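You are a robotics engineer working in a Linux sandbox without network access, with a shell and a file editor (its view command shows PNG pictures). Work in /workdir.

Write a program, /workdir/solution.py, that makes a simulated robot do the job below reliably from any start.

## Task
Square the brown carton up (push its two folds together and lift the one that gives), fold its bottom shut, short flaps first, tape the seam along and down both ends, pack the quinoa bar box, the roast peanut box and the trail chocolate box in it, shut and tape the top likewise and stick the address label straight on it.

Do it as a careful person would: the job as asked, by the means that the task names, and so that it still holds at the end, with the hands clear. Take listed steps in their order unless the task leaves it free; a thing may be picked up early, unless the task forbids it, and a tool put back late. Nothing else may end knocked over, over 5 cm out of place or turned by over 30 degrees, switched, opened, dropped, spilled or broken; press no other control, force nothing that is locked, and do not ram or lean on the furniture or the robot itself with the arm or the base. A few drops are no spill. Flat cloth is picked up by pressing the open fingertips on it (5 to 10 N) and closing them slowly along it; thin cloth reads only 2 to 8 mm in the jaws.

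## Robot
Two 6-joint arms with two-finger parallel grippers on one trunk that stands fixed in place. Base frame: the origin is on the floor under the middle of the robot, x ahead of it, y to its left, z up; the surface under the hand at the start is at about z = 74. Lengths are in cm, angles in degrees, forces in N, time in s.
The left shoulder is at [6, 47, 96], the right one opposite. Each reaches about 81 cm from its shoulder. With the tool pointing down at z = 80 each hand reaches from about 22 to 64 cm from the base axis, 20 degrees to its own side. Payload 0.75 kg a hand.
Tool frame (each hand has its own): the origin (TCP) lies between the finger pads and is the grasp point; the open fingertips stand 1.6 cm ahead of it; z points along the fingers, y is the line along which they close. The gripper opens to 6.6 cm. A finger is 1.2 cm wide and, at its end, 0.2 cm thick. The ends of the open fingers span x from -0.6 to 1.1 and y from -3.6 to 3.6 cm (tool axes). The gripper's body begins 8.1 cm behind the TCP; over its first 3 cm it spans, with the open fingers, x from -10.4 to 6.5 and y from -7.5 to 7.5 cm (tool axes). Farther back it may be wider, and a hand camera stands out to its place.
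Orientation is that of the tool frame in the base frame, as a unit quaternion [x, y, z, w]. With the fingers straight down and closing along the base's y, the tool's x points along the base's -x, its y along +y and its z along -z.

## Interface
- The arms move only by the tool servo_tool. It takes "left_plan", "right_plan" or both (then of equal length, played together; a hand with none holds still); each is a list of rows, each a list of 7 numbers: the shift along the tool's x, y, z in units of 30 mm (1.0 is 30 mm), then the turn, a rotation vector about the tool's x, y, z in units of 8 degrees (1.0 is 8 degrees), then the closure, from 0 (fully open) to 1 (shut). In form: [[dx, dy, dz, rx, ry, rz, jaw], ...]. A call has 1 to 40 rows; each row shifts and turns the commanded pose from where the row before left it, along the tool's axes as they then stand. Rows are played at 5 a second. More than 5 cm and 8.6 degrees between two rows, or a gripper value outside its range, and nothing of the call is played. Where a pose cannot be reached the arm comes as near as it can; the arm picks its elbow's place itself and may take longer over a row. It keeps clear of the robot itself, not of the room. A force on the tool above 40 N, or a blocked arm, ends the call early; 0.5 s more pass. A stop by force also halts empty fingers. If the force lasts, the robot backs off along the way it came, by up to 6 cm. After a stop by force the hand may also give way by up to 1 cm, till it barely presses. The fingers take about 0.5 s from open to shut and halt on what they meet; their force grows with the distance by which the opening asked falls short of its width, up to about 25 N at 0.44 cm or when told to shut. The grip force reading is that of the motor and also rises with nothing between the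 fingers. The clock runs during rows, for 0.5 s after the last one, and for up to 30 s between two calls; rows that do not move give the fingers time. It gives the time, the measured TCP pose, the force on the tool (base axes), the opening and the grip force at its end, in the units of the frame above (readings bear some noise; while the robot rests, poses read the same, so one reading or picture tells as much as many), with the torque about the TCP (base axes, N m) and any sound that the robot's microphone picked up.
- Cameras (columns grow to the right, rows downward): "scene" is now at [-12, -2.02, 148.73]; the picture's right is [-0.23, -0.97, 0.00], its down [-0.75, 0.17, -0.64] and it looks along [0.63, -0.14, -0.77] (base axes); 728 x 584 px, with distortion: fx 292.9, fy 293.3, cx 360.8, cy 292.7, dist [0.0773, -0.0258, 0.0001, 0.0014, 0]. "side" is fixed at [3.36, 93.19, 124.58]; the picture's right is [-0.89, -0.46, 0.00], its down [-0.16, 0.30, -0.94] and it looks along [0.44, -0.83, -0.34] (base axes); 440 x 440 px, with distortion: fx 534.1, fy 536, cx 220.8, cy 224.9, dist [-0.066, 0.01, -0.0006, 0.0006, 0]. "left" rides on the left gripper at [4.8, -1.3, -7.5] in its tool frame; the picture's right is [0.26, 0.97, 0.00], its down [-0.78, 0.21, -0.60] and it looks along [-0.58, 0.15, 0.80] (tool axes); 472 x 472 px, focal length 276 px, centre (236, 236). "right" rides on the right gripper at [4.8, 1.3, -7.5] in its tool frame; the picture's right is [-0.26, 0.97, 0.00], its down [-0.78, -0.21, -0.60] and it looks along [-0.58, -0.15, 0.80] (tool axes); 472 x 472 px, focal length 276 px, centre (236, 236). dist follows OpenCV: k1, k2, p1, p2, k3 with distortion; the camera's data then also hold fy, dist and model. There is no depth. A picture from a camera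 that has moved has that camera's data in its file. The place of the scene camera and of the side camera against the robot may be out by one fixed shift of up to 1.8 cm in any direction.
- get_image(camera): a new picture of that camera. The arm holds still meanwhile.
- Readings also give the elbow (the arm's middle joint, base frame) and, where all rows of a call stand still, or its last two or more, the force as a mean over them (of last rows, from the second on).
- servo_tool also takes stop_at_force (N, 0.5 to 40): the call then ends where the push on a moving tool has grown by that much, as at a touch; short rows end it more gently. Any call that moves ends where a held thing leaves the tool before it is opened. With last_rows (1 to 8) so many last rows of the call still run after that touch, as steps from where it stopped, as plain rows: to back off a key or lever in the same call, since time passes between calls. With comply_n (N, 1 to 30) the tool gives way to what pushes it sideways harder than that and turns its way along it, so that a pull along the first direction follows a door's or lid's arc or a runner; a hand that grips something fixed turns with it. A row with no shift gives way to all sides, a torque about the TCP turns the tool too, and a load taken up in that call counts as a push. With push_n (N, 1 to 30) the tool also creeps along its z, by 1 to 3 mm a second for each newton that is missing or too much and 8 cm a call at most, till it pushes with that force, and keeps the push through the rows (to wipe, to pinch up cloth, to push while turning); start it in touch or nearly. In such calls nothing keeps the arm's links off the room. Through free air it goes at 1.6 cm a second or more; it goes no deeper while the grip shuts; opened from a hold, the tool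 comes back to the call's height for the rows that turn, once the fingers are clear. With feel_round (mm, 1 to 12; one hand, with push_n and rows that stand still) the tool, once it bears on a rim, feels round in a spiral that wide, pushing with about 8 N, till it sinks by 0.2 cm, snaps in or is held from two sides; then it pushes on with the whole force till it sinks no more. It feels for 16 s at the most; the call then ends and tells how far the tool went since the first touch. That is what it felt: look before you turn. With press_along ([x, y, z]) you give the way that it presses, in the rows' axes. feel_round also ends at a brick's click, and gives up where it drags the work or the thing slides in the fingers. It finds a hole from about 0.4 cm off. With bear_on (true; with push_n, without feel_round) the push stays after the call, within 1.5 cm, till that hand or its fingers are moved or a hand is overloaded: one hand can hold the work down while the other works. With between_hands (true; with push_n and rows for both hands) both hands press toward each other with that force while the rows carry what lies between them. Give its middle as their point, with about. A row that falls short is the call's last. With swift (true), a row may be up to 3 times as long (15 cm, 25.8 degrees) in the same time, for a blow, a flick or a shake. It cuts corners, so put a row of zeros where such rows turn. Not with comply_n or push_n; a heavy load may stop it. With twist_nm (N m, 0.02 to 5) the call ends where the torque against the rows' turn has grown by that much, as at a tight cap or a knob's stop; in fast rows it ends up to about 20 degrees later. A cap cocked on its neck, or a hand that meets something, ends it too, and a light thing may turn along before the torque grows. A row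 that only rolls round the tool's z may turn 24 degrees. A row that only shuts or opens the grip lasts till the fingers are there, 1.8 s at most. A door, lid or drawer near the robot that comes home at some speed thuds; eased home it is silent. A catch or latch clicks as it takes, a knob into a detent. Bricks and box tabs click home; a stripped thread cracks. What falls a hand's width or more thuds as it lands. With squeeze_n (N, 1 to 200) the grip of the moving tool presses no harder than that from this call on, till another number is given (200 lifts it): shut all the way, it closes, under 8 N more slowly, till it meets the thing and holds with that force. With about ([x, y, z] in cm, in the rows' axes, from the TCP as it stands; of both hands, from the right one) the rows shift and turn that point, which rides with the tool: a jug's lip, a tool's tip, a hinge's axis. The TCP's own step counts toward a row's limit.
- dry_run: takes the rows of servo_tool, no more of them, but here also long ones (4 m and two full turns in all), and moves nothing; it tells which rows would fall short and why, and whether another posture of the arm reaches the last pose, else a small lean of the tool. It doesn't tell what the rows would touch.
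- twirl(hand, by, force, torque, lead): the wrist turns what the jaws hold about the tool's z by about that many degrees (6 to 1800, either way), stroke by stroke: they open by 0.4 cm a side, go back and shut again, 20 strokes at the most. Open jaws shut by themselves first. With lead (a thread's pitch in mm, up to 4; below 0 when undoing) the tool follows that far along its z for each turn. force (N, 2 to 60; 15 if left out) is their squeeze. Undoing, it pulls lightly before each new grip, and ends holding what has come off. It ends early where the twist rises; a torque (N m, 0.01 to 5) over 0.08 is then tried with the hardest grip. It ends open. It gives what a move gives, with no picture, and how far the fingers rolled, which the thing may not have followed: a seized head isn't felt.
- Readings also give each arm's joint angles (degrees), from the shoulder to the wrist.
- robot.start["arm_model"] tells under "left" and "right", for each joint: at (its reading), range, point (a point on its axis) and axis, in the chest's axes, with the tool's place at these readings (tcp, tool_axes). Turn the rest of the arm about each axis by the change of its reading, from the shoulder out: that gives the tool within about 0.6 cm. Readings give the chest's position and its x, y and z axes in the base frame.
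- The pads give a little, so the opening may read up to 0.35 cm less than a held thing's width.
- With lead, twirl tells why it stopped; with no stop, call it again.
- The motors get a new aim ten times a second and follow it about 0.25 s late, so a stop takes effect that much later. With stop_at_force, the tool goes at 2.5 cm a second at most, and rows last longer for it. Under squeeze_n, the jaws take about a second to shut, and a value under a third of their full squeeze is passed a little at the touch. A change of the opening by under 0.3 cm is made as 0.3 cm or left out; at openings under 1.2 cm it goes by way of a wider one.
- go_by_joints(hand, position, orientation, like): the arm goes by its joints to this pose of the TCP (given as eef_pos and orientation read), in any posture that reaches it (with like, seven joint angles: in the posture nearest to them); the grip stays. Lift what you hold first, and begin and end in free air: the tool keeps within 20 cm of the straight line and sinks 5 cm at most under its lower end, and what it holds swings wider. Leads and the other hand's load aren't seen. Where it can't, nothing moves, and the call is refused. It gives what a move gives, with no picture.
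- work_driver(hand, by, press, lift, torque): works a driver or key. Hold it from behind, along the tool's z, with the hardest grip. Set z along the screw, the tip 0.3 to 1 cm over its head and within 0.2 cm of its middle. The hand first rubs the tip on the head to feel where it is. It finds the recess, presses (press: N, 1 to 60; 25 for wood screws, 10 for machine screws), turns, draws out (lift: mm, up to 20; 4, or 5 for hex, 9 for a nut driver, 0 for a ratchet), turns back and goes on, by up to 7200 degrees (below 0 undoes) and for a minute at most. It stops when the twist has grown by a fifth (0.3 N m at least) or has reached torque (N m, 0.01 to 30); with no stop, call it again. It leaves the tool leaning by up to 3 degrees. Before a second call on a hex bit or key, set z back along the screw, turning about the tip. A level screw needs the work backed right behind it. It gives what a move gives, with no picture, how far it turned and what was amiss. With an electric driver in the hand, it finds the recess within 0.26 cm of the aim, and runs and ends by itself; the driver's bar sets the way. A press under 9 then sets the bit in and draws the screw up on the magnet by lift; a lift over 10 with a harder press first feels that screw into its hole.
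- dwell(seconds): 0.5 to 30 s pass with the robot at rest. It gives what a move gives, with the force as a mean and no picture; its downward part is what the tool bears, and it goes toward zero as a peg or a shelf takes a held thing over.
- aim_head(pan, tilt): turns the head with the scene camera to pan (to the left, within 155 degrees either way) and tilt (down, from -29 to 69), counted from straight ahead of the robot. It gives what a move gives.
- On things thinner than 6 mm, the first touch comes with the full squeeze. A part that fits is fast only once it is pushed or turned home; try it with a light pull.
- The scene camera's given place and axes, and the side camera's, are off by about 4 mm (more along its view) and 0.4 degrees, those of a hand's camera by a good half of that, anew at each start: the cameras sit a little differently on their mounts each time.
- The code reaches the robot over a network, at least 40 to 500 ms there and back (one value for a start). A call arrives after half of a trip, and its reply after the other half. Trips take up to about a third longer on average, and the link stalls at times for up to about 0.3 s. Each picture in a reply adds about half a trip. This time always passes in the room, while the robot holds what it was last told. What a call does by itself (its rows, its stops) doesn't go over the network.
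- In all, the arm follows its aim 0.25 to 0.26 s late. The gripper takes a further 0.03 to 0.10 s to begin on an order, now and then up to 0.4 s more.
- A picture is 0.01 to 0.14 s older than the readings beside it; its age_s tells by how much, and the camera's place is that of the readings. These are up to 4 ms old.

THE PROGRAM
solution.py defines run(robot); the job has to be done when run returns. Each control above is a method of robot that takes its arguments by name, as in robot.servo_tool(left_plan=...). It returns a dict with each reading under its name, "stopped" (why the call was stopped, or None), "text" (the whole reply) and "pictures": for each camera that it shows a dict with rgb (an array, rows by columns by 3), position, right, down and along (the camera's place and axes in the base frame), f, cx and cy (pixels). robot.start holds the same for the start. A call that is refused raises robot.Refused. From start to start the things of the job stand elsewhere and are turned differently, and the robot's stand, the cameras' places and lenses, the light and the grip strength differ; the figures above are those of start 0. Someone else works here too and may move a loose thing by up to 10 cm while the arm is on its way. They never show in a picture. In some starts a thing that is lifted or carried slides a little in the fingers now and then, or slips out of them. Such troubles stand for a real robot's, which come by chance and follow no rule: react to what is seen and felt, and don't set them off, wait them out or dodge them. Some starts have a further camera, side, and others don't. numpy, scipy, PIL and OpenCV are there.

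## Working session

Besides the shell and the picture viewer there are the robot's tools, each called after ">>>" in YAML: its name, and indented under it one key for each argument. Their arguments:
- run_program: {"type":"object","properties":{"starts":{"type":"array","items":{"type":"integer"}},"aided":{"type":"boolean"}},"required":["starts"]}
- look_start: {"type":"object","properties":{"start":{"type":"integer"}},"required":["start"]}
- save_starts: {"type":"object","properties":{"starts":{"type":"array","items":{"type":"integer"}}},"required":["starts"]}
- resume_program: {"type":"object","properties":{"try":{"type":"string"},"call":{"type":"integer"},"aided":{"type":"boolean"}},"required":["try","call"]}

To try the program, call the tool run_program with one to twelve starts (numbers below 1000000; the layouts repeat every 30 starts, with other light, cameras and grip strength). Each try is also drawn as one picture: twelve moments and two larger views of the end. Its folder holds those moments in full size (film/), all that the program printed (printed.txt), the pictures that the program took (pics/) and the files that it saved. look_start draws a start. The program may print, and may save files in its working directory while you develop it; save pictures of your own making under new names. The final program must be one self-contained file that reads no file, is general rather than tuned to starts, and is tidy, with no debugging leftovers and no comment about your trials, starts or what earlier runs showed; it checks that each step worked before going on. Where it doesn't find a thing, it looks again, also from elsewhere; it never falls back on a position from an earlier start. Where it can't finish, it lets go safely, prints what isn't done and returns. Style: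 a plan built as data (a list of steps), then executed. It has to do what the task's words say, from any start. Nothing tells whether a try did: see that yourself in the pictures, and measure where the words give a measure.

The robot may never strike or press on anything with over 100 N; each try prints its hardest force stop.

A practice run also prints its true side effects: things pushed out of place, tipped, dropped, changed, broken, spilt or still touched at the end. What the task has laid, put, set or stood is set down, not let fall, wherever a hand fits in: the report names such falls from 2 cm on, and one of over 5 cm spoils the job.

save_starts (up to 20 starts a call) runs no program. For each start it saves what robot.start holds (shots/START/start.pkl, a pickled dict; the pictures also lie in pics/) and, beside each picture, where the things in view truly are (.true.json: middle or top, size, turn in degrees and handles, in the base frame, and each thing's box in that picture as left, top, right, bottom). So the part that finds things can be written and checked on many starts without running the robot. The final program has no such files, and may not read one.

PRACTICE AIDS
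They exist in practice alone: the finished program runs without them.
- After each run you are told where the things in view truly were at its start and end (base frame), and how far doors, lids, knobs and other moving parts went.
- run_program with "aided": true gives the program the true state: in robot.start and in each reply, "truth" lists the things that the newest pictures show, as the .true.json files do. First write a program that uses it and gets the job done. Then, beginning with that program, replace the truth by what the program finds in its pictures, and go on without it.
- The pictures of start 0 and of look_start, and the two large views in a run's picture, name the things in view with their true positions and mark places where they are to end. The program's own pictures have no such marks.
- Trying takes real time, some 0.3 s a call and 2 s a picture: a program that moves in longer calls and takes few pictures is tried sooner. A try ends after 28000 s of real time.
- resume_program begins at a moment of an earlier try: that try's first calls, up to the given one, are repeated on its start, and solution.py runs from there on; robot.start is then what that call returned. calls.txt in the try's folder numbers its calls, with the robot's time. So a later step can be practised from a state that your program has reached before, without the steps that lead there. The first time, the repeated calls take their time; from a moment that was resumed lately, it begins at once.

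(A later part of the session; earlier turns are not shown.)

>>> run_program:
  starts: [600,601,602,603,604,605,606,607,608,609,610,617]

```text
start 600: the program ran to its end; ended at 2136 s after 1037 calls; force stops 1, the hardest at 41 N; side effects: none; picture: runs/117_start600/film.png
truly, at the start (base frame, cm): brown carton middle [43.7, -30.6, 74.2], turned -99.0 degrees; quinoa bar box middle [35.8, -8.7, 75.9], turned -24.0 degrees; brown carton inside top [39.3, -29.9, 81.8], turned -99.0 degrees; roast peanut box middle [36.1, 1.1, 76.0], turned 1.0 degrees; trail chocolate box middle [47.6, -3.7, 75.5], turned -84.0 degrees; address label middle [59.8, -2.3, 81.5], turned -124.0 degrees; brown carton back bottom flap middle [32.7, -44.0, 75.1], turned to 0.0 degrees (shut 90.0, open 0.0); brown carton front bottom flap middle [35.0, -29.2, 74.2], turned to 0.0 degrees (shut 90.0, open 0.0); brown carton left bottom flap middle [35.9, -25.8, 74.8], turned to 0.0 degrees (shut 90.0, open 0.0); brown carton back wall middle [41.4, -45.4, 75.1], turned to 178.0 degrees (shut 90.0, open 0.0); brown carton right bottom flap middle [32.5, -47.5, 74.4], turned to -0.0 degrees (shut 90.0, open 0.0); brown carton left wall middle [44.3, -27.1, 74.8], turned to 2.0 degrees (shut 90.0, open 0.0); brown carton back top flap middle [50.2, -46.7, 75.1], turned to 0.0 degrees (shut 90.0, open 0.0); brown carton front top flap middle [52.5, -31.9, 74.2], turned to 0.0 degrees (shut 90.0, open 0.0); brown carton left top flap middle [52.7, -28.4, 74.8], turned to 0.0 degrees (shut 90.0, open 0.0)
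truly, at the end (base frame, cm): brown carton middle [33.9, -48.9, 74.2], turned 90.0 degrees; quinoa bar box middle [41.7, 20.3, 75.9], turned -90.0 degrees; brown carton inside top [38.4, -48.9, 81.8], turned 90.0 degrees; roast peanut box middle [32.5, 21.0, 76.0], turned -90.0 degrees; trail chocolate box middle [51.2, 19.4, 76.2], turned -90.0 degrees; address label middle [59.8, -2.3, 81.5], turned -124.0 degrees; brown carton back wall middle [33.9, -48.3, 89.5], turned to 92.6 degrees (shut 90.0, open 0.0); brown carton back top flap middle [25.1, -48.3, 89.5], turned to 0.9 degrees (shut 90.0, open 0.0); brown carton left top flap middle [25.5, -59.7, 81.9], turned to 1.4 degrees (shut 90.0, open 0.0); brown carton left wall middle [34.0, -59.8, 81.9], turned to 87.4 degrees (shut 90.0, open 0.0); brown carton back bottom flap middle [42.7, -48.3, 88.6], turned to 14.8 degrees (shut 90.0, open 0.0); brown carton left bottom flap middle [38.5, -56.0, 81.7], turned to 91.7 degrees (shut 90.0, open 0.0); brown carton right bottom flap middle [38.5, -41.2, 82.0], turned to 90.9 degrees (shut 90.0, open 0.0); brown carton front top flap middle [25.1, -49.0, 74.7], turned to 7.8 degrees (shut 90.0, open 0.0); brown carton right top flap middle [25.4, -37.5, 81.8], turned to 0.8 degrees (shut 90.0, open 0.0); brown carton right wall middle [33.9, -37.4, 81.9], turned to 87.4 degrees (shut 90.0, open 0.0)
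truly, parts that move: brown carton back bottom flap turns from 90 (shut) to 0 (open) degrees: 0 at the start, -22.6 to 90.4 on the way, 14.8 at the end; brown carton front bottom flap turns from 90 (shut) to 0 (open) degrees: 0 at the start, -20.2 to 93.9 on the way, 26.3 at the end; brown carton left bottom flap turns from 90 (shut) to 0 (open) degrees: 0 at the start, 0 to 151.5 on the way, 91.7 at the end; brown carton back wall turns from 90 (shut) to 0 (open) degrees: 178 at the start, 45 to 178 on the way, 92.6 at the end; brown carton right bottom flap turns from 90 (shut) to 0 (open) degrees: -0 at the start, -0 to 153.1 on the way, 90.9 at the end; brown carton left wall turns from 90 (shut) to 0 (open) degrees: 2 at the start, 2 to 135 on the way, 87.4 at the end; brown carton back top flap turns from 90 (shut) to 0 (open) degrees: 0 at the start, -0.3 to 7.7 on the way, 0.9 at the end; brown carton front top flap turns from 90 (shut) to 0 (open) degrees: 0 at the start, -0.8 to 18.6 on the way, 7.8 at the end
Stopped because the carton was not found.  Not done: tape the bottom; turn the carton over; spread the top flaps; pack the quinoa bar box; pack the roast peanut box; pack the trail chocolate box; raise the top flaps; fold the top's right short flap; fold the top's left short flap; press the top's short flaps down; turn the carton for taping the top; fold the top's long flaps; tape the top; stick the address label on.

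start 601: the program ran to its end; ended at 1831 s after 560 calls; force stops 0; side effects: none; picture: runs/117_start601/film.png
truly, at the start (base frame, cm): brown carton middle [50.9, -31.5, 74.2], turned -96.0 degrees; quinoa bar box middle [40.4, -8.8, 75.9], turned -3.0 degrees; brown carton inside top [46.5, -31.1, 81.8], turned -96.0 degrees; roast peanut box middle [41.1, 1.8, 76.0], turned 18.0 degrees; trail chocolate box middle [50.7, -6.0, 75.5], turned -93.0 degrees; address label middle [60.7, -4.8, 81.5], turned -82.0 degrees; brown carton front bottom flap middle [42.1, -30.6, 74.2], turned to 0.0 degrees (shut 90.0, open 0.0); brown carton back bottom flap middle [40.5, -45.5, 75.1], turned to 0.0 degrees (shut 90.0, open 0.0); brown carton left bottom flap middle [42.8, -27.1, 74.8], turned to 0.0 degrees (shut 90.0, open 0.0); brown carton back wall middle [49.3, -46.4, 75.1], turned to 178.0 degrees (shut 90.0, open 0.0); brown carton left wall middle [51.3, -28.1, 74.8], turned to 2.0 degrees (shut 90.0, open 0.0); brown carton right bottom flap middle [40.5, -49.0, 74.4], turned to -0.0 degrees (shut 90.0, open 0.0); brown carton front top flap middle [59.7, -32.5, 74.2], turned to 0.0 degrees (shut 90.0, open 0.0); brown carton left top flap middle [59.7, -29.0, 74.8], turned to 0.0 degrees (shut 90.0, open 0.0); brown carton back top flap middle [58.1, -47.4, 75.1], turned to 0.0 degrees (shut 90.0, open 0.0); label feeder middle [63.3, -4.4, 77.7], turned -82.0 degrees
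truly, at the end (base frame, cm): brown carton middle [47.3, -6.8, 79.2], turned -43.0 degrees; quinoa bar box middle [40.0, -14.7, 76.6], turned -44.0 degrees; roast peanut box middle [44.3, -10.5, 76.5], turned -42.0 degrees; trail chocolate box middle [41.8, -13.3, 80.1], turned -132.0 degrees; address label middle [43.8, -10.2, 84.5], turned -133.0 degrees; red tape gun middle [60.1, -69.7, 76.9], turned 15.0 degrees
truly, parts that move: brown carton front bottom flap turns from 90 (shut) to 0 (open) degrees: 0 at the start, -19.1 to 90.4 on the way, 90 at the end; brown carton back bottom flap turns from 90 (shut) to 0 (open) degrees: 0 at the start, -19.7 to 90.4 on the way, 90 at the end; brown carton left bottom flap turns from 90 (shut) to 0 (open) degrees: 0 at the start, 0 to 151.6 on the way, 89.7 at the end; brown carton back wall turns from 90 (shut) to 0 (open) degrees: 178 at the start, 45 to 178 on the way, 92.1 at the end; brown carton left wall turns from 90 (shut) to 0 (open) degrees: 2 at the start, 2 to 135 on the way, 87.9 at the end; brown carton right bottom flap turns from 90 (shut) to 0 (open) degrees: -0 at the start, -0 to 151.2 on the way, 89.7 at the end; brown carton front top flap turns from 90 (shut) to 0 (open) degrees: 0 at the start, -53.9 to 90.4 on the way, 90.4 at the end; brown carton left top flap turns from 90 (shut) to 0 (open) degrees: 0 at the start, 0 to 151.1 on the way, 91.6 at the end
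The carton is packed, taped and labelled.

start 602: the program ran to its end; ended at 1632 s after 537 calls; force stops 0; side effects: none; picture: runs/117_start602/film.png
truly, at the start (base frame, cm): brown carton middle [52.3, -24.0, 74.2], turned -74.0 degrees; quinoa bar box middle [42.3, 0.3, 75.9], turned 27.0 degrees; brown carton inside top [48.0, -25.2, 81.8], turned -74.0 degrees; roast peanut box middle [42.6, 10.7, 76.0], turned -6.0 degrees; trail chocolate box middle [53.1, 4.8, 75.5], turned -102.0 degrees; address label middle [63.0, 5.8, 81.5], turned -72.0 degrees; brown carton left bottom flap middle [43.2, -22.9, 74.8], turned to 0.0 degrees (shut 90.0, open 0.0); brown carton front bottom flap middle [43.8, -26.4, 74.2], turned to 0.0 degrees (shut 90.0, open 0.0); brown carton left wall middle [51.4, -20.6, 74.8], turned to 2.0 degrees (shut 90.0, open 0.0); brown carton back bottom flap middle [47.8, -40.8, 75.1], turned to 0.0 degrees (shut 90.0, open 0.0); label feeder middle [65.4, 6.6, 77.7], turned -72.0 degrees; brown carton right bottom flap middle [49.1, -44.1, 74.4], turned to -0.0 degrees (shut 90.0, open 0.0); brown carton back wall middle [56.3, -38.5, 75.1], turned to 178.0 degrees (shut 90.0, open 0.0); brown carton left top flap middle [59.6, -18.4, 74.8], turned to 0.0 degrees (shut 90.0, open 0.0); brown carton front top flap middle [60.9, -21.6, 74.2], turned to 0.0 degrees (shut 90.0, open 0.0); brown carton right wall middle [57.3, -41.9, 74.4], turned to 2.0 degrees (shut 90.0, open 0.0)
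truly, at the end (base frame, cm): quinoa bar box middle [40.0, -14.3, 76.6], turned -40.0 degrees; brown carton inside top [41.9, -11.7, 74.8], turned -39.0 degrees; roast peanut box middle [43.8, -9.5, 76.7], turned -37.0 degrees; trail chocolate box middle [41.1, -13.2, 80.1], turned -129.0 degrees; address label middle [44.2, -9.7, 84.6], turned -129.0 degrees
truly, parts that move: brown carton left bottom flap turns from 90 (shut) to 0 (open) degrees: 0 at the start, 0 to 151.8 on the way, 89.7 at the end; brown carton front bottom flap turns from 90 (shut) to 0 (open) degrees: 0 at the start, -20.1 to 90.4 on the way, 90 at the end; brown carton left wall turns from 90 (shut) to 0 (open) degrees: 2 at the start, 2 to 135 on the way, 88.1 at the end; brown carton back bottom flap turns from 90 (shut) to 0 (open) degrees: 0 at the start, -21.1 to 90.4 on the way, 90 at the end; brown carton right bottom flap turns from 90 (shut) to 0 (open) degrees: -0 at the start, -0 to 151.5 on the way, 89.7 at the end; brown carton back wall turns from 90 (shut) to 0 (open) degrees: 178 at the start, 45 to 178 on the way, 91.9 at the end; brown carton left top flap turns from 90 (shut) to 0 (open) degrees: 0 at the start, 0 to 151.3 on the way, 91.5 at the end; brown carton front top flap turns from 90 (shut) to 0 (open) degrees: 0 at the start, -55.1 to 90.4 on the way, 90.3 at the end
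The carton is packed, taped and labelled.

start 603: the program ran to its end; ended at 1528 s after 543 calls; force stops 0; side effects: none; picture: runs/117_start603/film.png
truly, at the start (base frame, cm): quinoa bar box middle [41.2, 2.2, 75.9], turned -38.0 degrees; brown carton inside top [46.9, -16.4, 81.8], turned -88.0 degrees; roast peanut box middle [41.7, 12.8, 76.0], turned -13.0 degrees; trail chocolate box middle [53.0, 5.4, 75.5], turned -83.0 degrees; address label middle [62.7, 4.5, 81.5], turned -84.0 degrees; brown carton back bottom flap middle [43.0, -31.5, 75.1], turned to 0.0 degrees (shut 90.0, open 0.0); brown carton right bottom flap middle [43.5, -35.0, 74.4], turned to -0.0 degrees (shut 90.0, open 0.0); brown carton front bottom flap middle [42.5, -16.5, 74.2], turned to 0.0 degrees (shut 90.0, open 0.0); brown carton left bottom flap middle [42.8, -13.0, 74.8], turned to 0.0 degrees (shut 90.0, open 0.0); brown carton back wall middle [51.9, -31.2, 75.1], turned to 178.0 degrees (shut 90.0, open 0.0); brown carton right wall middle [52.0, -34.8, 74.4], turned to 2.0 degrees (shut 90.0, open 0.0); brown carton left wall middle [51.3, -12.8, 74.8], turned to 2.0 degrees (shut 90.0, open 0.0); brown carton back top flap middle [60.7, -31.0, 75.1], turned to 0.0 degrees (shut 90.0, open 0.0); brown carton front top flap middle [60.3, -16.0, 74.2], turned to 0.0 degrees (shut 90.0, open 0.0); brown carton left top flap middle [59.8, -12.5, 74.8], turned to 0.0 degrees (shut 90.0, open 0.0); red tape gun middle [51.3, -49.6, 76.9], turned 15.0 degrees
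truly, at the end (base frame, cm): quinoa bar box middle [39.8, -14.7, 76.6], turned -42.0 degrees; brown carton inside top [41.9, -11.9, 74.8], turned -42.0 degrees; roast peanut box middle [44.0, -10.0, 76.7], turned -42.0 degrees; trail chocolate box middle [41.2, -13.4, 80.1], turned -132.0 degrees; address label middle [44.3, -9.6, 84.5], turned -130.0 degrees; red tape gun middle [52.5, -49.6, 76.9], turned 17.0 degrees
truly, parts that move: brown carton back bottom flap turns from 90 (shut) to 0 (open) degrees: 0 at the start, -21.2 to 90.4 on the way, 90 at the end; brown carton right bottom flap turns from 90 (shut) to 0 (open) degrees: -0 at the start, -0 to 150.7 on the way, 89.7 at the end; brown carton front bottom flap turns from 90 (shut) to 0 (open) degrees: 0 at the start, -21.2 to 90.4 on the way, 90 at the end; brown carton left bottom flap turns from 90 (shut) to 0 (open) degrees: 0 at the start, 0 to 151.3 on the way, 89.7 at the end; brown carton back wall turns from 90 (shut) to 0 (open) degrees: 178 at the start, 45 to 178 on the way, 92.5 at the end; brown carton right wall turns from 90 (shut) to 0 (open) degrees: 2 at the start, 2 to 135 on the way, 87.5 at the end; brown carton left wall turns from 90 (shut) to 0 (open) degrees: 2 at the start, 2 to 135 on the way, 87.5 at the end; brown carton back top flap turns from 90 (shut) to 0 (open) degrees: 0 at the start, -70.3 to 90.4 on the way, 90.2 at the end
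The carton is packed, taped and labelled.

start 604: the program ran to its end; ended at 1629 s after 575 calls; force stops 0; side effects: none; picture: runs/117_start604/film.png
truly, at the start (base frame, cm): brown carton middle [46.1, -16.0, 74.2], turned -96.0 degrees; quinoa bar box middle [41.3, 0.7, 75.9], turned 9.0 degrees; brown carton inside top [41.7, -15.6, 81.8], turned -96.0 degrees; roast peanut box middle [42.8, 10.5, 76.0], turned 8.0 degrees; trail chocolate box middle [53.1, 8.0, 75.5], turned -100.0 degrees; address label middle [62.7, 5.5, 81.5], turned -95.0 degrees; brown carton left bottom flap middle [38.0, -11.7, 74.8], turned to 0.0 degrees (shut 90.0, open 0.0); brown carton back bottom flap middle [35.8, -30.1, 75.1], turned to 0.0 degrees (shut 90.0, open 0.0); brown carton front bottom flap middle [37.3, -15.1, 74.2], turned to 0.0 degrees (shut 90.0, open 0.0); brown carton right bottom flap middle [35.8, -33.6, 74.4], turned to -0.0 degrees (shut 90.0, open 0.0); brown carton back wall middle [44.6, -30.9, 75.1], turned to 178.0 degrees (shut 90.0, open 0.0); brown carton left wall middle [46.5, -12.5, 74.8], turned to 2.0 degrees (shut 90.0, open 0.0); brown carton back top flap middle [53.5, -31.8, 75.1], turned to 0.0 degrees (shut 90.0, open 0.0); label feeder middle [65.3, 5.3, 77.7], turned -95.0 degrees; brown carton front top flap middle [55.0, -16.9, 74.2], turned to 0.0 degrees (shut 90.0, open 0.0); brown carton left top flap middle [54.9, -13.4, 74.8], turned to 0.0 degrees (shut 90.0, open 0.0)
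truly, at the end (base frame, cm): quinoa bar box middle [40.1, -14.6, 76.6], turned -42.0 degrees; brown carton inside top [42.1, -11.7, 74.8], turned -42.0 degrees; roast peanut box middle [44.2, -10.0, 76.5], turned -43.0 degrees; trail chocolate box middle [41.4, -13.4, 80.1], turned -132.0 degrees; address label middle [44.4, -9.5, 84.5], turned -132.0 degrees; red tape gun middle [63.5, -57.5, 76.9], turned 8.0 degrees
truly, parts that move: brown carton left bottom flap turns from 90 (shut) to 0 (open) degrees: 0 at the start, 0 to 151.7 on the way, 89.7 at the end; brown carton back bottom flap turns from 90 (shut) to 0 (open) degrees: 0 at the start, -20.6 to 90.4 on the way, 90 at the end; brown carton front bottom flap turns from 90 (shut) to 0 (open) degrees: 0 at the start, -20.2 to 90.4 on the way, 90 at the end; brown carton right bottom flap turns from 90 (shut) to 0 (open) degrees: -0 at the start, -0 to 151.8 on the way, 89.7 at the end; brown carton back wall turns from 90 (shut) to 0 (open) degrees: 178 at the start, 45 to 178 on the way, 92.3 at the end; brown carton left wall turns from 90 (shut) to 0 (open) degrees: 2 at the start, 2 to 135 on the way, 87.7 at the end; brown carton back top flap turns from 90 (shut) to 0 (open) degrees: 0 at the start, -70.4 to 90.4 on the way, 90.3 at the end; brown carton front top flap turns from 90 (shut) to 0 (open) degrees: 0 at the start, -57.1 to 90.4 on the way, 90.3 at the end
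The carton is packed, taped and labelled.

start 605: the program ran to its end; ended at 1801 s after 547 calls; force stops 0; side effects: none; picture: runs/117_start605/film.png
truly, at the start (base frame, cm): brown carton middle [47.0, -28.6, 74.2], turned -92.0 degrees; quinoa bar box middle [37.6, -9.6, 75.9], turned 20.0 degrees; brown carton inside top [42.5, -28.5, 81.8], turned -92.0 degrees; roast peanut box middle [38.0, 3.4, 76.0], turned 20.0 degrees; trail chocolate box middle [46.8, -5.0, 75.5], turned -90.0 degrees; address label middle [56.0, -6.2, 81.5], turned -85.0 degrees; brown carton back bottom flap middle [37.6, -43.3, 75.1], turned to 0.0 degrees (shut 90.0, open 0.0); brown carton front bottom flap middle [38.1, -28.3, 74.2], turned to 0.0 degrees (shut 90.0, open 0.0); brown carton left bottom flap middle [38.6, -24.8, 74.8], turned to 0.0 degrees (shut 90.0, open 0.0); brown carton right bottom flap middle [37.8, -46.8, 74.4], turned to -0.0 degrees (shut 90.0, open 0.0); brown carton back wall middle [46.5, -43.6, 75.1], turned to 178.0 degrees (shut 90.0, open 0.0); brown carton left wall middle [47.1, -25.1, 74.8], turned to 2.0 degrees (shut 90.0, open 0.0); brown carton back top flap middle [55.3, -43.9, 75.1], turned to 0.0 degrees (shut 90.0, open 0.0); brown carton front top flap middle [55.9, -28.9, 74.2], turned to 0.0 degrees (shut 90.0, open 0.0); brown carton left top flap middle [55.6, -25.4, 74.8], turned to 0.0 degrees (shut 90.0, open 0.0); label feeder middle [58.6, -6.0, 77.7], turned -85.0 degrees
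truly, at the end (base frame, cm): brown carton middle [41.3, -7.3, 79.2], turned -37.0 degrees; quinoa bar box middle [34.1, -15.9, 76.6], turned -38.0 degrees; roast peanut box middle [38.1, -11.2, 76.5], turned -36.0 degrees; trail chocolate box middle [36.1, -14.6, 80.1], turned -127.0 degrees; address label middle [38.1, -11.4, 84.5], turned -127.0 degrees; red tape gun middle [57.2, -68.6, 76.9], turned -4.0 degrees
truly, parts that move: brown carton back bottom flap turns from 90 (shut) to 0 (open) degrees: 0 at the start, -21.2 to 90.4 on the way, 90 at the end; brown carton front bottom flap turns from 90 (shut) to 0 (open) degrees: 0 at the start, -21.3 to 90.4 on the way, 90 at the end; brown carton left bottom flap turns from 90 (shut) to 0 (open) degrees: 0 at the start, 0 to 151.7 on the way, 89.7 at the end; brown carton right bottom flap turns from 90 (shut) to 0 (open) degrees: -0 at the start, -0 to 150.9 on the way, 89.7 at the end; brown carton back wall turns from 90 (shut) to 0 (open) degrees: 178 at the start, 45 to 178 on the way, 92.5 at the end; brown carton left wall turns from 90 (shut) to 0 (open) degrees: 2 at the start, 2 to 135 on the way, 87.5 at the end; brown carton back top flap turns from 90 (shut) to 0 (open) degrees: 0 at the start, -70.8 to 90.4 on the way, 90.2 at the end; brown carton front top flap turns from 90 (shut) to 0 (open) degrees: 0 at the start, -56.6 to 90.4 on the way, 90.3 at the end
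The carton is packed, taped and labelled.

start 606: the program ran to its end; ended at 1753 s after 549 calls; force stops 0; side effects: none; picture: runs/117_start606/film.png
truly, at the start (base frame, cm): brown carton middle [43.2, -24.4, 74.2], turned -100.0 degrees; quinoa bar box middle [37.7, -6.4, 75.9], turned 12.0 degrees; brown carton inside top [38.8, -23.6, 81.8], turned -100.0 degrees; roast peanut box middle [38.4, 2.3, 76.0], turned 4.0 degrees; trail chocolate box middle [48.2, -4.1, 75.5], turned -84.0 degrees; address label middle [59.4, -0.7, 81.5], turned -120.0 degrees; brown carton back bottom flap middle [31.7, -37.5, 75.1], turned to 0.0 degrees (shut 90.0, open 0.0); brown carton back wall middle [40.5, -39.1, 75.1], turned to 178.0 degrees (shut 90.0, open 0.0); brown carton right bottom flap middle [31.5, -41.1, 74.4], turned to -0.0 degrees (shut 90.0, open 0.0); brown carton back top flap middle [49.2, -40.7, 75.1], turned to 0.0 degrees (shut 90.0, open 0.0); brown carton front bottom flap middle [34.4, -22.8, 74.2], turned to 0.0 degrees (shut 90.0, open 0.0); brown carton left bottom flap middle [35.4, -19.4, 74.8], turned to 0.0 degrees (shut 90.0, open 0.0); brown carton left wall middle [43.8, -20.9, 74.8], turned to 2.0 degrees (shut 90.0, open 0.0); brown carton front top flap middle [51.9, -26.0, 74.2], turned to 0.0 degrees (shut 90.0, open 0.0); brown carton left top flap middle [52.2, -22.4, 74.8], turned to 0.0 degrees (shut 90.0, open 0.0); red tape gun middle [53.6, -67.4, 76.9], turned 11.0 degrees
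truly, at the end (base frame, cm): brown carton middle [42.3, -7.8, 79.2], turned -39.0 degrees; quinoa bar box middle [35.3, -16.4, 76.6], turned -41.0 degrees; roast peanut box middle [39.4, -11.7, 76.7], turned -39.0 degrees; trail chocolate box middle [36.7, -15.2, 80.1], turned -130.0 degrees; address label middle [39.2, -11.5, 84.5], turned -131.0 degrees; red tape gun middle [54.5, -67.6, 76.9], turned 12.0 degrees
truly, parts that move: brown carton back bottom flap turns from 90 (shut) to 0 (open) degrees: 0 at the start, -23.5 to 90.6 on the way, 90 at the end; brown carton back wall turns from 90 (shut) to 0 (open) degrees: 178 at the start, 45 to 178 on the way, 91.5 at the end; brown carton right bottom flap turns from 90 (shut) to 0 (open) degrees: -0 at the start, -0 to 151.3 on the way, 89.7 at the end; brown carton back top flap turns from 90 (shut) to 0 (open) degrees: 0 at the start, -70.4 to 90.5 on the way, 90.3 at the end; brown carton front bottom flap turns from 90 (shut) to 0 (open) degrees: 0 at the start, -19.1 to 90.5 on the way, 90 at the end; brown carton left bottom flap turns from 90 (shut) to 0 (open) degrees: 0 at the start, 0 to 151.9 on the way, 89.7 at the end; brown carton left wall turns from 90 (shut) to 0 (open) degrees: 2 at the start, 2 to 135 on the way, 88.5 at the end; brown carton front top flap turns from 90 (shut) to 0 (open) degrees: 0 at the start, -56.8 to 90.4 on the way, 90.3 at the end
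The carton is packed, taped and labelled.

start 607: the program ran to its end; ended at 403 s after 155 calls; force stops 1, the hardest at 40 N; side effects: parcel gun was pushed out of place; picture: runs/117_start607/film.png
truly, at the start (base frame, cm): brown carton middle [48.3, -17.0, 74.2], turned -77.0 degrees; quinoa bar box middle [39.9, 2.4, 75.9], turned -1.0 degrees; brown carton inside top [43.9, -18.0, 81.8], turned -77.0 degrees; roast peanut box middle [40.9, 11.2, 76.0], turned 28.0 degrees; trail chocolate box middle [53.7, 6.4, 75.5], turned -91.0 degrees; address label middle [65.1, 8.6, 81.5], turned -127.0 degrees; brown carton left bottom flap middle [39.2, -15.5, 74.8], turned to 0.0 degrees (shut 90.0, open 0.0); brown carton front bottom flap middle [39.6, -19.0, 74.2], turned to 0.0 degrees (shut 90.0, open 0.0); brown carton left wall middle [47.5, -13.6, 74.8], turned to 2.0 degrees (shut 90.0, open 0.0); brown carton back bottom flap middle [42.9, -33.6, 75.1], turned to 0.0 degrees (shut 90.0, open 0.0); brown carton right bottom flap middle [44.0, -36.9, 74.4], turned to -0.0 degrees (shut 90.0, open 0.0); brown carton back wall middle [51.5, -31.7, 75.1], turned to 178.0 degrees (shut 90.0, open 0.0); brown carton left top flap middle [55.8, -11.7, 74.8], turned to 0.0 degrees (shut 90.0, open 0.0); label feeder middle [67.2, 7.0, 77.7], turned -127.0 degrees; brown carton front top flap middle [56.9, -15.1, 74.2], turned to 0.0 degrees (shut 90.0, open 0.0); brown carton right wall middle [52.3, -35.1, 74.4], turned to 2.0 degrees (shut 90.0, open 0.0)
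truly, at the end (base frame, cm): brown carton middle [39.8, -14.1, 74.2], turned -82.0 degrees; quinoa bar box middle [47.3, 30.7, 75.9], turned -90.0 degrees; brown carton inside top [35.4, -14.7, 81.9], turned -82.0 degrees; roast peanut box middle [37.6, 31.5, 76.0], turned -90.0 degrees; trail chocolate box middle [56.6, 29.4, 75.5], turned -91.0 degrees; address label middle [65.1, 8.6, 81.5], turned -127.0 degrees; brown carton right bottom flap middle [33.9, -33.5, 74.4], turned to -0.0 degrees (shut 90.0, open 0.0); red tape gun middle [54.5, -45.2, 76.9], turned -28.0 degrees; brown carton back bottom flap middle [33.1, -30.1, 75.1], turned to 0.0 degrees (shut 90.0, open 0.0); brown carton right wall middle [42.3, -32.4, 74.4], turned to 2.0 degrees (shut 90.0, open 0.0)
truly, parts that move: brown carton left bottom flap turns from 90 (shut) to 0 (open) degrees: 0 at the start, 0 to 0 on the way, 0 at the end; brown carton front bottom flap turns from 90 (shut) to 0 (open) degrees: 0 at the start, 0 to 0.1 on the way, 0 at the end; brown carton left wall turns from 90 (shut) to 0 (open) degrees: 2 at the start, 2 to 2 on the way, 2 at the end; brown carton back bottom flap turns from 90 (shut) to 0 (open) degrees: 0 at the start, 0 to 0 on the way, 0 at the end; brown carton right bottom flap turns from 90 (shut) to 0 (open) degrees: -0 at the start, -0 to -0 on the way, -0 at the end; brown carton back wall turns from 90 (shut) to 0 (open) degrees: 178 at the start, 178 to 178 on the way, 178 at the end; brown carton left top flap turns from 90 (shut) to 0 (open) degrees: 0 at the start, 0 to 0 on the way, 0 at the end; brown carton front top flap turns from 90 (shut) to 0 (open) degrees: 0 at the start, 0 to 0 on the way, 0 at the end
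Stopped because the carton has not opened.  Not done: square the carton up; stand it bottom up; splay the bottom's long flaps; fold the bottom's right short flap; fold the bottom's left short flap; press the bottom's short flaps down; turn the carton for taping the bottom; fold the bottom's long flaps; tape the bottom; turn the carton over; spread the top flaps; pack the quinoa bar box; pack the roast peanut box; pack the trail chocolate box; raise the top flaps; fold the top's right short flap; fold the top's left short flap; press the top's short flaps down; turn the carton for taping the top; fold the top's long flaps; tape the top; stick the address label on.

start 608: the program ran to its end; ended at 1606 s after 525 calls; force stops 0; side effects: none; picture: runs/117_start608/film.png
truly, at the start (base frame, cm): brown carton middle [48.2, -18.5, 74.2], turned -83.0 degrees; quinoa bar box middle [40.5, 3.7, 75.9], turned 8.0 degrees; brown carton inside top [43.8, -19.0, 81.8], turned -83.0 degrees; roast peanut box middle [42.3, 12.0, 76.0], turned 3.0 degrees; trail chocolate box middle [52.8, 7.3, 75.5], turned -66.0 degrees; address label middle [64.2, 8.9, 81.5], turned -109.0 degrees; brown carton left bottom flap middle [39.3, -16.1, 74.8], turned to 0.0 degrees (shut 90.0, open 0.0); brown carton front bottom flap middle [39.4, -19.6, 74.2], turned to 0.0 degrees (shut 90.0, open 0.0); brown carton left wall middle [47.8, -15.0, 74.8], turned to 2.0 degrees (shut 90.0, open 0.0); brown carton back bottom flap middle [41.3, -34.5, 75.1], turned to 0.0 degrees (shut 90.0, open 0.0); brown carton back wall middle [50.1, -33.3, 75.1], turned to 178.0 degrees (shut 90.0, open 0.0); brown carton left top flap middle [56.2, -13.9, 74.8], turned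 to 0.0 degrees (shut 90.0, open 0.0); brown carton front top flap middle [57.0, -17.3, 74.2], turned to 0.0 degrees (shut 90.0, open 0.0); brown carton back top flap middle [58.9, -32.2, 75.1], turned to 0.0 degrees (shut 90.0, open 0.0); label feeder middle [66.7, 8.0, 77.7], turned -109.0 degrees
truly, at the end (base frame, cm): brown carton middle [47.2, -7.2, 79.2], turned -43.0 degrees; quinoa bar box middle [39.5, -14.9, 76.6], turned -43.0 degrees; brown carton inside top [41.9, -12.8, 74.8], turned -43.0 degrees; roast peanut box middle [44.1, -10.6, 76.7], turned -44.0 degrees; trail chocolate box middle [41.5, -13.6, 80.2], turned -134.0 degrees; address label middle [43.7, -10.5, 84.5], turned -133.0 degrees; red tape gun middle [58.6, -59.5, 76.9], turned 4.0 degrees
truly, parts that move: brown carton left bottom flap turns from 90 (shut) to 0 (open) degrees: 0 at the start, 0 to 151.3 on the way, 89.7 at the end; brown carton front bottom flap turns from 90 (shut) to 0 (open) degrees: 0 at the start, -21.9 to 90.5 on the way, 90 at the end; brown carton left wall turns from 90 (shut) to 0 (open) degrees: 2 at the start, 2 to 135 on the way, 88.9 at the end; brown carton back bottom flap turns from 90 (shut) to 0 (open) degrees: 0 at the start, -21.5 to 90.5 on the way, 90 at the end; brown carton back wall turns from 90 (shut) to 0 (open) degrees: 178 at the start, 45 to 178 on the way, 91.1 at the end; brown carton left top flap turns from 90 (shut) to 0 (open) degrees: 0 at the start, 0 to 151.4 on the way, 92.2 at the end; brown carton front top flap turns from 90 (shut) to 0 (open) degrees: 0 at the start, -57.1 to 90.5 on the way, 90.4 at the end; brown carton back top flap turns from 90 (shut) to 0 (open) degrees: 0 at the start, -71.1 to 90.4 on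 the way, 90.3 at the end
The carton is packed, taped and labelled.

start 609: the program ran to its end; ended at 1575 s after 547 calls; force stops 0; side effects: none; picture: runs/117_start609/film.png
truly, at the start (base frame, cm): brown carton middle [45.5, -26.8, 74.2], turned -104.0 degrees; quinoa bar box middle [36.3, -7.0, 75.9], turned 14.0 degrees; brown carton inside top [41.1, -25.7, 81.8], turned -104.0 degrees; roast peanut box middle [37.3, 1.4, 76.0], turned 9.0 degrees; trail chocolate box middle [45.9, -5.5, 75.5], turned -86.0 degrees; address label middle [56.2, -3.9, 81.5], turned -106.0 degrees; brown carton front bottom flap middle [36.8, -24.7, 74.2], turned to 0.0 degrees (shut 90.0, open 0.0); brown carton left bottom flap middle [38.1, -21.4, 74.8], turned to 0.0 degrees (shut 90.0, open 0.0); brown carton back bottom flap middle [33.2, -39.2, 75.1], turned to 0.0 degrees (shut 90.0, open 0.0); label feeder middle [58.7, -4.6, 77.7], turned -106.0 degrees; brown carton left wall middle [46.3, -23.4, 74.8], turned to 2.0 degrees (shut 90.0, open 0.0); brown carton right bottom flap middle [32.7, -42.7, 74.4], turned to -0.0 degrees (shut 90.0, open 0.0); brown carton back wall middle [41.8, -41.4, 75.1], turned to 178.0 degrees (shut 90.0, open 0.0); brown carton left top flap middle [54.5, -25.5, 74.8], turned to 0.0 degrees (shut 90.0, open 0.0); brown carton front top flap middle [54.1, -29.0, 74.2], turned to 0.0 degrees (shut 90.0, open 0.0); brown carton back top flap middle [50.5, -43.5, 75.1], turned to 0.0 degrees (shut 90.0, open 0.0)
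truly, at the end (base frame, cm): brown carton middle [42.5, -8.4, 79.2], turned -43.0 degrees; quinoa bar box middle [35.4, -16.4, 76.6], turned -43.0 degrees; roast peanut box middle [39.0, -12.6, 76.7], turned -42.0 degrees; trail chocolate box middle [36.4, -15.6, 80.1], turned -133.0 degrees; address label middle [39.6, -11.6, 84.5], turned -132.0 degrees; red tape gun middle [50.1, -62.8, 76.9], turned 4.0 degrees
truly, parts that move: brown carton front bottom flap turns from 90 (shut) to 0 (open) degrees: 0 at the start, -20.3 to 90.4 on the way, 90 at the end; brown carton left bottom flap turns from 90 (shut) to 0 (open) degrees: 0 at the start, 0 to 152 on the way, 89.7 at the end; brown carton back bottom flap turns from 90 (shut) to 0 (open) degrees: 0 at the start, -21.9 to 90.4 on the way, 90 at the end; brown carton left wall turns from 90 (shut) to 0 (open) degrees: 2 at the start, 2 to 135 on the way, 87.4 at the end; brown carton right bottom flap turns from 90 (shut) to 0 (open) degrees: -0 at the start, -0 to 151.6 on the way, 89.7 at the end; brown carton back wall turns from 90 (shut) to 0 (open) degrees: 178 at the start, 45 to 178 on the way, 92.6 at the end; brown carton left top flap turns from 90 (shut) to 0 (open) degrees: 0 at the start, 0 to 151.5 on the way, 91.7 at the end; brown carton front top flap turns from 90 (shut) to 0 (open) degrees: 0 at the start, -56 to 90.4 on the way, 90.3 at the end
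The carton is packed, taped and labelled.

start 610: the program ran to its end; ended at 1720 s after 576 calls; force stops 1, the hardest at 55 N; side effects: none; picture: runs/117_start610/film.png
truly, at the start (base frame, cm): brown carton middle [53.3, -17.0, 74.2], turned -101.0 degrees; quinoa bar box middle [40.7, 2.6, 75.9], turned -1.0 degrees; brown carton inside top [49.0, -16.2, 81.8], turned -101.0 degrees; roast peanut box middle [41.8, 12.8, 76.0], turned -19.0 degrees; trail chocolate box middle [52.5, 4.0, 75.5], turned -67.0 degrees; address label middle [63.2, 4.7, 81.5], turned -74.0 degrees; brown carton front bottom flap middle [44.6, -15.3, 74.2], turned to 0.0 degrees (shut 90.0, open 0.0); brown carton left bottom flap middle [45.7, -12.0, 74.8], turned to 0.0 degrees (shut 90.0, open 0.0); brown carton back bottom flap middle [41.8, -30.1, 75.1], turned to 0.0 degrees (shut 90.0, open 0.0); brown carton left wall middle [54.0, -13.6, 74.8], turned to 2.0 degrees (shut 90.0, open 0.0); brown carton back wall middle [50.5, -31.7, 75.1], turned to 178.0 degrees (shut 90.0, open 0.0); brown carton left top flap middle [62.4, -15.2, 74.8], turned to 0.0 degrees (shut 90.0, open 0.0); brown carton front top flap middle [62.1, -18.7, 74.2], turned to 0.0 degrees (shut 90.0, open 0.0); brown carton back top flap middle [59.2, -33.4, 75.1], turned to 0.0 degrees (shut 90.0, open 0.0); label feeder middle [65.7, 5.4, 77.7], turned -74.0 degrees
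truly, at the end (base frame, cm): brown carton middle [47.3, -6.7, 79.2], turned -43.0 degrees; quinoa bar box middle [40.1, -15.1, 76.6], turned -43.0 degrees; brown carton inside top [42.1, -12.3, 74.8], turned -43.0 degrees; roast peanut box middle [44.4, -10.2, 76.5], turned -42.0 degrees; trail chocolate box middle [41.5, -13.6, 80.1], turned -132.0 degrees; address label middle [44.5, -10.0, 84.5], turned -131.0 degrees; red tape gun middle [62.0, -60.3, 76.9], turned 4.0 degrees
truly, parts that move: brown carton front bottom flap turns from 90 (shut) to 0 (open) degrees: 0 at the start, -20.5 to 90.4 on the way, 90 at the end; brown carton left bottom flap turns from 90 (shut) to 0 (open) degrees: 0 at the start, 0 to 151.6 on the way, 89.7 at the end; brown carton back bottom flap turns from 90 (shut) to 0 (open) degrees: 0 at the start, -20.8 to 90.4 on the way, 90 at the end; brown carton left wall turns from 90 (shut) to 0 (open) degrees: 2 at the start, 2 to 135 on the way, 87.7 at the end; brown carton back wall turns from 90 (shut) to 0 (open) degrees: 178 at the start, 45 to 178 on the way, 92.3 at the end; brown carton left top flap turns from 90 (shut) to 0 (open) degrees: 0 at the start, 0 to 151.6 on the way, 91.9 at the end; brown carton front top flap turns from 90 (shut) to 0 (open) degrees: 0 at the start, -56.2 to 90.4 on the way, 90.4 at the end; brown carton back top flap turns from 90 (shut) to 0 (open) degrees: 0 at the start, -70.3 to 90.4 on the way, 90.2 at the end
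The carton is packed, taped and labelled.

start 617: the program ran to its end; ended at 1656 s after 548 calls; force stops 0; side effects: none; picture: runs/117_start617/film.png
truly, at the start (base frame, cm): brown carton middle [50.5, -26.1, 74.2], turned -105.0 degrees; quinoa bar box middle [35.0, -8.9, 75.9], turned -19.0 degrees; brown carton inside top [46.2, -25.0, 81.8], turned -105.0 degrees; roast peanut box middle [37.8, 2.4, 76.0], turned -16.0 degrees; trail chocolate box middle [47.8, -3.8, 75.5], turned -89.0 degrees; address label middle [55.7, -5.3, 81.5], turned -93.0 degrees; brown carton back bottom flap middle [38.1, -38.4, 75.1], turned to 0.0 degrees (shut 90.0, open 0.0); brown carton right bottom flap middle [37.6, -41.9, 74.4], turned to -0.0 degrees (shut 90.0, open 0.0); brown carton back wall middle [46.7, -40.6, 75.1], turned to 178.0 degrees (shut 90.0, open 0.0); brown carton front bottom flap middle [42.0, -23.9, 74.2], turned to 0.0 degrees (shut 90.0, open 0.0); brown carton left bottom flap middle [43.2, -20.6, 74.8], turned to 0.0 degrees (shut 90.0, open 0.0); brown carton left wall middle [51.4, -22.7, 74.8], turned to 2.0 degrees (shut 90.0, open 0.0); brown carton back top flap middle [55.3, -42.9, 75.1], turned to 0.0 degrees (shut 90.0, open 0.0); brown carton front top flap middle [59.1, -28.4, 74.2], turned to 0.0 degrees (shut 90.0, open 0.0); brown carton left top flap middle [59.7, -24.9, 74.8], turned to 0.0 degrees (shut 90.0, open 0.0); label feeder middle [58.3, -5.4, 77.7], turned -93.0 degrees
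truly, at the end (base frame, cm): brown carton middle [41.9, -8.3, 79.2], turned -42.0 degrees; quinoa bar box middle [34.9, -16.6, 76.6], turned -43.0 degrees; brown carton inside top [36.7, -14.0, 74.8], turned -42.0 degrees; roast peanut box middle [38.4, -12.3, 76.5], turned -41.0 degrees; trail chocolate box middle [36.5, -15.2, 80.1], turned -130.0 degrees; address label middle [38.8, -11.6, 84.5], turned -132.0 degrees; red tape gun middle [52.4, -68.1, 76.9], turned 14.0 degrees
truly, parts that move: brown carton back bottom flap turns from 90 (shut) to 0 (open) degrees: 0 at the start, -21.8 to 90.4 on the way, 90 at the end; brown carton right bottom flap turns from 90 (shut) to 0 (open) degrees: -0 at the start, -0 to 151.5 on the way, 89.7 at the end; brown carton back wall turns from 90 (shut) to 0 (open) degrees: 178 at the start, 45 to 178 on the way, 92.5 at the end; brown carton front bottom flap turns from 90 (shut) to 0 (open) degrees: 0 at the start, -20.9 to 90.4 on the way, 90 at the end; brown carton left bottom flap turns from 90 (shut) to 0 (open) degrees: 0 at the start, -1.3 to 152.1 on the way, 89.7 at the end; brown carton left wall turns from 90 (shut) to 0 (open) degrees: 2 at the start, 2 to 135 on the way, 87.5 at the end; brown carton back top flap turns from 90 (shut) to 0 (open) degrees: 0 at the start, -71 to 90.4 on the way, 90.2 at the end; brown carton front top flap turns from 90 (shut) to 0 (open) degrees: 0 at the start, -57 to 90.4 on the way, 90.3 at the end
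The carton is packed, taped and labelled.
```

```bash
cd /workdir; ls runs/117_start607 runs/117_start607/pics | head -100 | tr '\n' ' '; echo; sed -n 60,160p runs/117_start607/calls.txt | cut -c1-200
```

```text
runs/117_start607: calls.txt film film.png pics printed.txt solution.py  runs/117_start607/pics: 000_left.json 000_left.png 000_right.json 000_right.png 000_scene.json 000_scene.png 000_side.json 000_side.png 004_scene.json 004_scene.png 006_left.json 006_left.png 007_right.json 007_right.png 010_left.json 010_left.png 011_right.json 011_right.png 014_left.json 014_left.png 015_right.json 015_right.png 017_left.json 017_left.png 018_right.json 018_right.png 021_left.json 021_left.png 022_right.json 022_right.png 024_left.json 024_left.png 025_right.json 025_right.png 028_left.json 028_left.png 029_right.json 029_right.png 031_left.json 031_left.png 032_right.json 032_right.png 035_scene.json 035_scene.png 036_scene.json 036_scene.png 037_scene.json 037_scene.png 038_scene.json 038_scene.png 039_scene.json 039_scene.png 040_scene.json 040_scene.png 041_scene.json 041_scene.png 042_scene.json 042_scene.png 045_left.json 045_left.png 057_scene.json 057_scene.png 058_scene.json 058_scene.png 061_left.json 061_left.png 073_scene.json 073_scene.png 074_scene.json 074_scene.png 084_scene.json 084_scene.png 086_left.json 086_left.png 097_scene.json 097_scene.png 098_scene.json 098_scene.png 109_scene.json 109_scene.png 110_scene.json 110_scene.png 121_scene.json 121_scene.png 127_scene.json 127_scene.png 128_scene.json 128_scene.png 139_scene.json 139_scene.png 145_scene.json 
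60 140.5 s get_image
61 153.0 s servo_tool
62 154.6 s servo_tool
63 155.9 s servo_tool
64 157.5 s servo_tool
65 158.9 s servo_tool
66 167.4 s servo_tool
67 168.7 s servo_tool
68 168.8 s get_image
69 177.5 s servo_tool
70 177.5 s get_image
71 180.7 s servo_tool
72 182.8 s servo_tool
73 184.2 s servo_tool
74 188.6 s servo_tool
75 189.9 s servo_tool
76 190.9 s servo_tool
77 191.9 s servo_tool
78 196.4 s servo_tool
79 196.5 s get_image
80 199.4 s get_image
81 206.7 s servo_tool
82 208.7 s servo_tool
83 209.9 s servo_tool
84 211.2 s servo_tool
85 212.4 s servo_tool
86 213.3 s servo_tool
87 214.1 s servo_tool
88 216.1 s servo_tool
89 222.1 s servo_tool
90 222.1 s get_image
91 224.4 s get_image
92 231.4 s servo_tool
93 235.6 s servo_tool
94 237.9 s servo_tool
95 241.1 s servo_tool
96 247.7 s dwell
97 250.4 s servo_tool
98 251.8 s servo_tool
99 258.0 s servo_tool
100 258.1 s get_image
101 260.3 s servo_tool
102 262.0 s servo_tool
103 264.0 s servo_tool
104 265.9 s servo_tool
105 267.8 s servo_tool
106 267.9 s get_image
107 269.3 s get_image
108 276.5 s servo_tool
109 280.7 s servo_tool
110 283.1 s servo_tool
111 286.3 s servo_tool
112 292.9 s dwell
113 295.6 s servo_tool
114 297.0 s servo_tool
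115 303.0 s servo_tool
116 303.1 s get_image
117 305.2 s servo_tool
118 307.0 s servo_tool
119 309.0 s servo_tool
120 310.8 s servo_tool
121 312.7 s servo_tool
122 312.8 s get_image
123 320.1 s servo_tool
124 321.9 s servo_tool
125 322.8 s servo_tool
126 323.8 s servo_tool
127 324.9 s servo_tool
128 325.6 s servo_tool
129 326.4 s servo_tool
130 328.2 s servo_tool
131 334.2 s servo_tool
132 334.2 s get_image
133 336.3 s get_image
134 343.8 s servo_tool
135 344.6 s servo_tool
136 346.5 s servo_tool
137 351.5 s servo_tool
138 353.3 s servo_tool
139 358.7 s servo_tool
140 358.7 s get_image
141 360.1 s get_image
142 367.2 s servo_tool
143 371.2 s servo_tool
144 373.6 s servo_tool
145 376.8 s servo_tool
146 383.3 s dwell
147 386.1 s servo_tool
148 387.5 s servo_tool
149 393.5 s servo_tool
150 393.5 s get_image
151 395.6 s servo_tool
152 397.3 s servo_tool
153 399.3 s servo_tool
154 401.0 s servo_tool
155 403.0 s servo_tool
```

View /workdir/runs/117_start607/film.png

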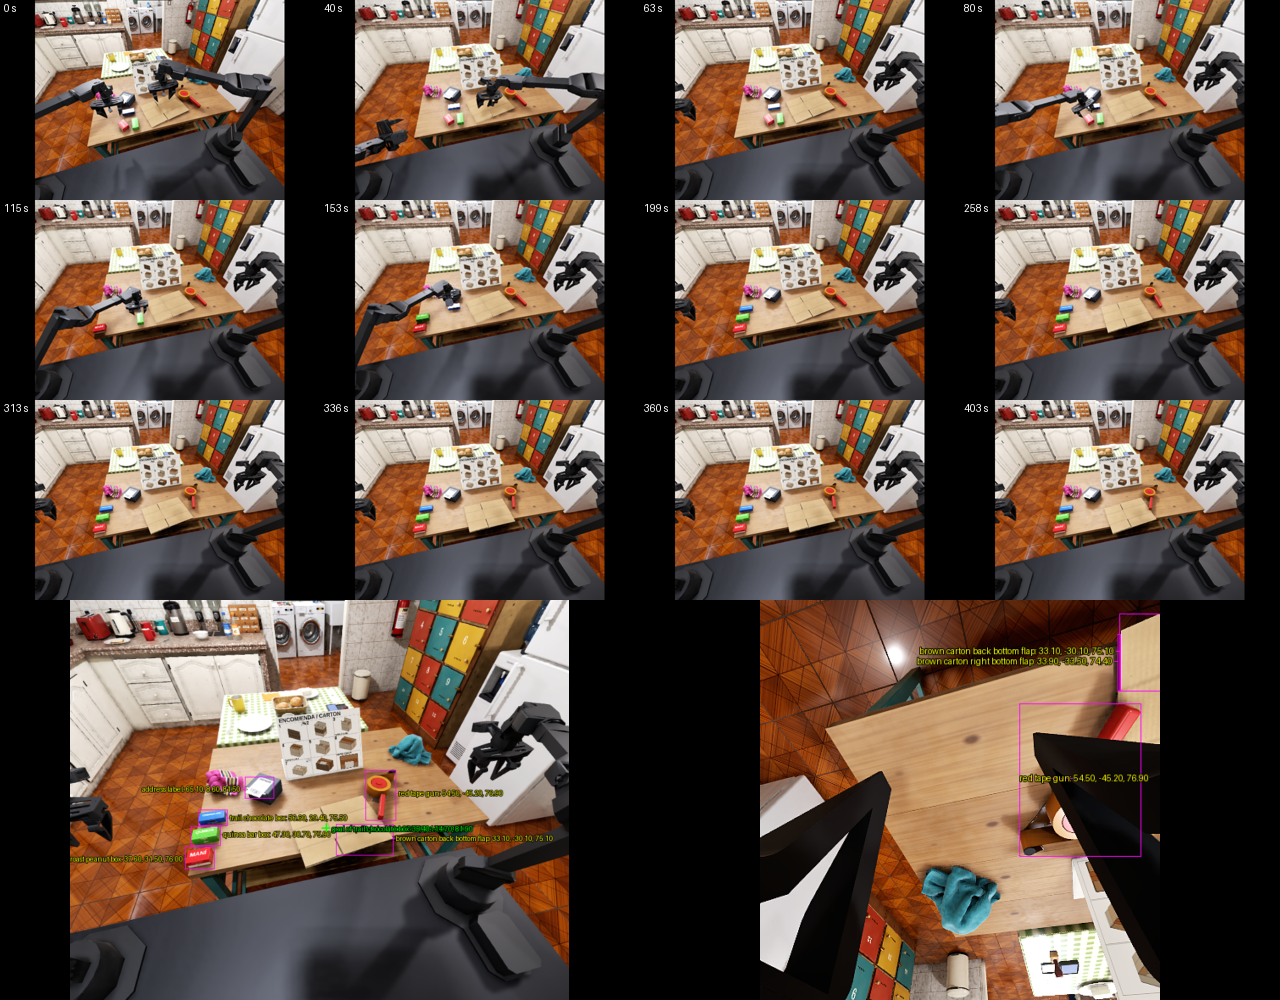

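```bash
cd /workdir && ls runs/117_start607/pics/*scene.png | tr '\n' ' '; cat runs/117_start607/printed.txt | cut -c1-300 | head; cat runs/117_start607/pics/109_scene.json; cat tmp/tile.py; cd runs/117_start607/pics; python3 ../../../tmp/tile.py /workdir/tmp/t.png 3 2.2 $(for n in 097 109 121 127 139 145 ; do echo ${n}_scene.png@260,230,480,400; done) $(ls *scene.png | tail -5 | awk 'NR%2==1{print $0"@260,230,480,400"}')
```

```text
runs/117_start607/pics/000_scene.png runs/117_start607/pics/004_scene.png runs/117_start607/pics/035_scene.png runs/117_start607/pics/036_scene.png runs/117_start607/pics/037_scene.png runs/117_start607/pics/038_scene.png runs/117_start607/pics/039_scene.png runs/117_start607/pics/040_scene.png runs/117_start607/pics/041_scene.png runs/117_start607/pics/042_scene.png runs/117_start607/pics/057_scene.png runs/117_start607/pics/058_scene.png runs/117_start607/pics/073_scene.png runs/117_start607/pics/074_scene.png runs/117_start607/pics/084_scene.png runs/117_start607/pics/097_scene.png runs/117_start607/pics/098_scene.png runs/117_start607/pics/109_scene.png runs/117_start607/pics/110_scene.png runs/117_start607/pics/121_scene.png runs/117_start607/pics/127_scene.png runs/117_start607/pics/128_scene.png runs/117_start607/pics/139_scene.png runs/117_start607/pics/145_scene.png runs/117_start607/pics/156_scene.png runs/117_start607/pics/157_scene.png runs/117_start607/pics/165_scene.png runs/117_start607/pics/166_scene.png runs/117_start607/pics/176_scene.png Stopped because the carton has not opened.  Not done: square the carton up; stand it bottom up; splay the bottom's long flaps; fold the bottom's right short flap; fold the bottom's left short flap; press the bottom's short flaps down; turn the carton for taping the bottom; fold the bottom's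 long fla
{"position": [-11.64, -1.91, 149.2], "right": [-0.2066, -0.9784, 0.0], "down": [-0.7167, 0.1514, -0.6808], "along": [0.6661, -0.1407, -0.7325], "f": 317.2, "cx": 360.8, "cy": 292.7, "fy": 317.7, "dist": [0.0773, -0.0258, 0.0001, 0.0014, 0], "model": "radial", "age_s": 0.043}import cv2,sys,numpy as np,os
# usage: tile.py out cols scale file[:rot][@x0,y0,x1,y1] ...
out,cols,sc=sys.argv[1],int(sys.argv[2]),float(sys.argv[3]); ims=[]
for a in sys.argv[4:]:
    crop=None; rot=0
    if '@' in a: a,c=a.split('@'); crop=[int(x) for x in c.split(',')]
    if ':' in a: a,r=a.split(':'); rot=int(r)
    im=cv2.imread(a)
    if im is None: print('missing',a); continue
    if crop: im=im[crop[1]:crop[3],crop[0]:crop[2]]
    im=np.ascontiguousarray(np.rot90(im,rot//90))
    im=cv2.resize(im,None,fx=sc,fy=sc,interpolation=cv2.INTER_CUBIC if sc>1 else cv2.INTER_AREA)
    cv2.putText(im,os.path.basename(a)[:-4],(3,14),0,0.5,(0,0,0),3); cv2.putText(im,os.path.basename(a)[:-4],(3,14),0,0.5,(0,255,255),1)
    ims.append(im)
H=max(i.shape[0] for i in ims); W=max(i.shape[1] for i in ims)
rows=(len(ims)+cols-1)//cols; g=np.zeros((H*rows,W*cols,3),np.uint8)
for k,im in enumerate(ims): g[k//cols*H:k//cols*H+im.shape[0],k%cols*W:k%cols*W+im.shape[1]]=im
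cv2.imwrite(out,g); print(g.shape)
(1122, 1452, 3)
```

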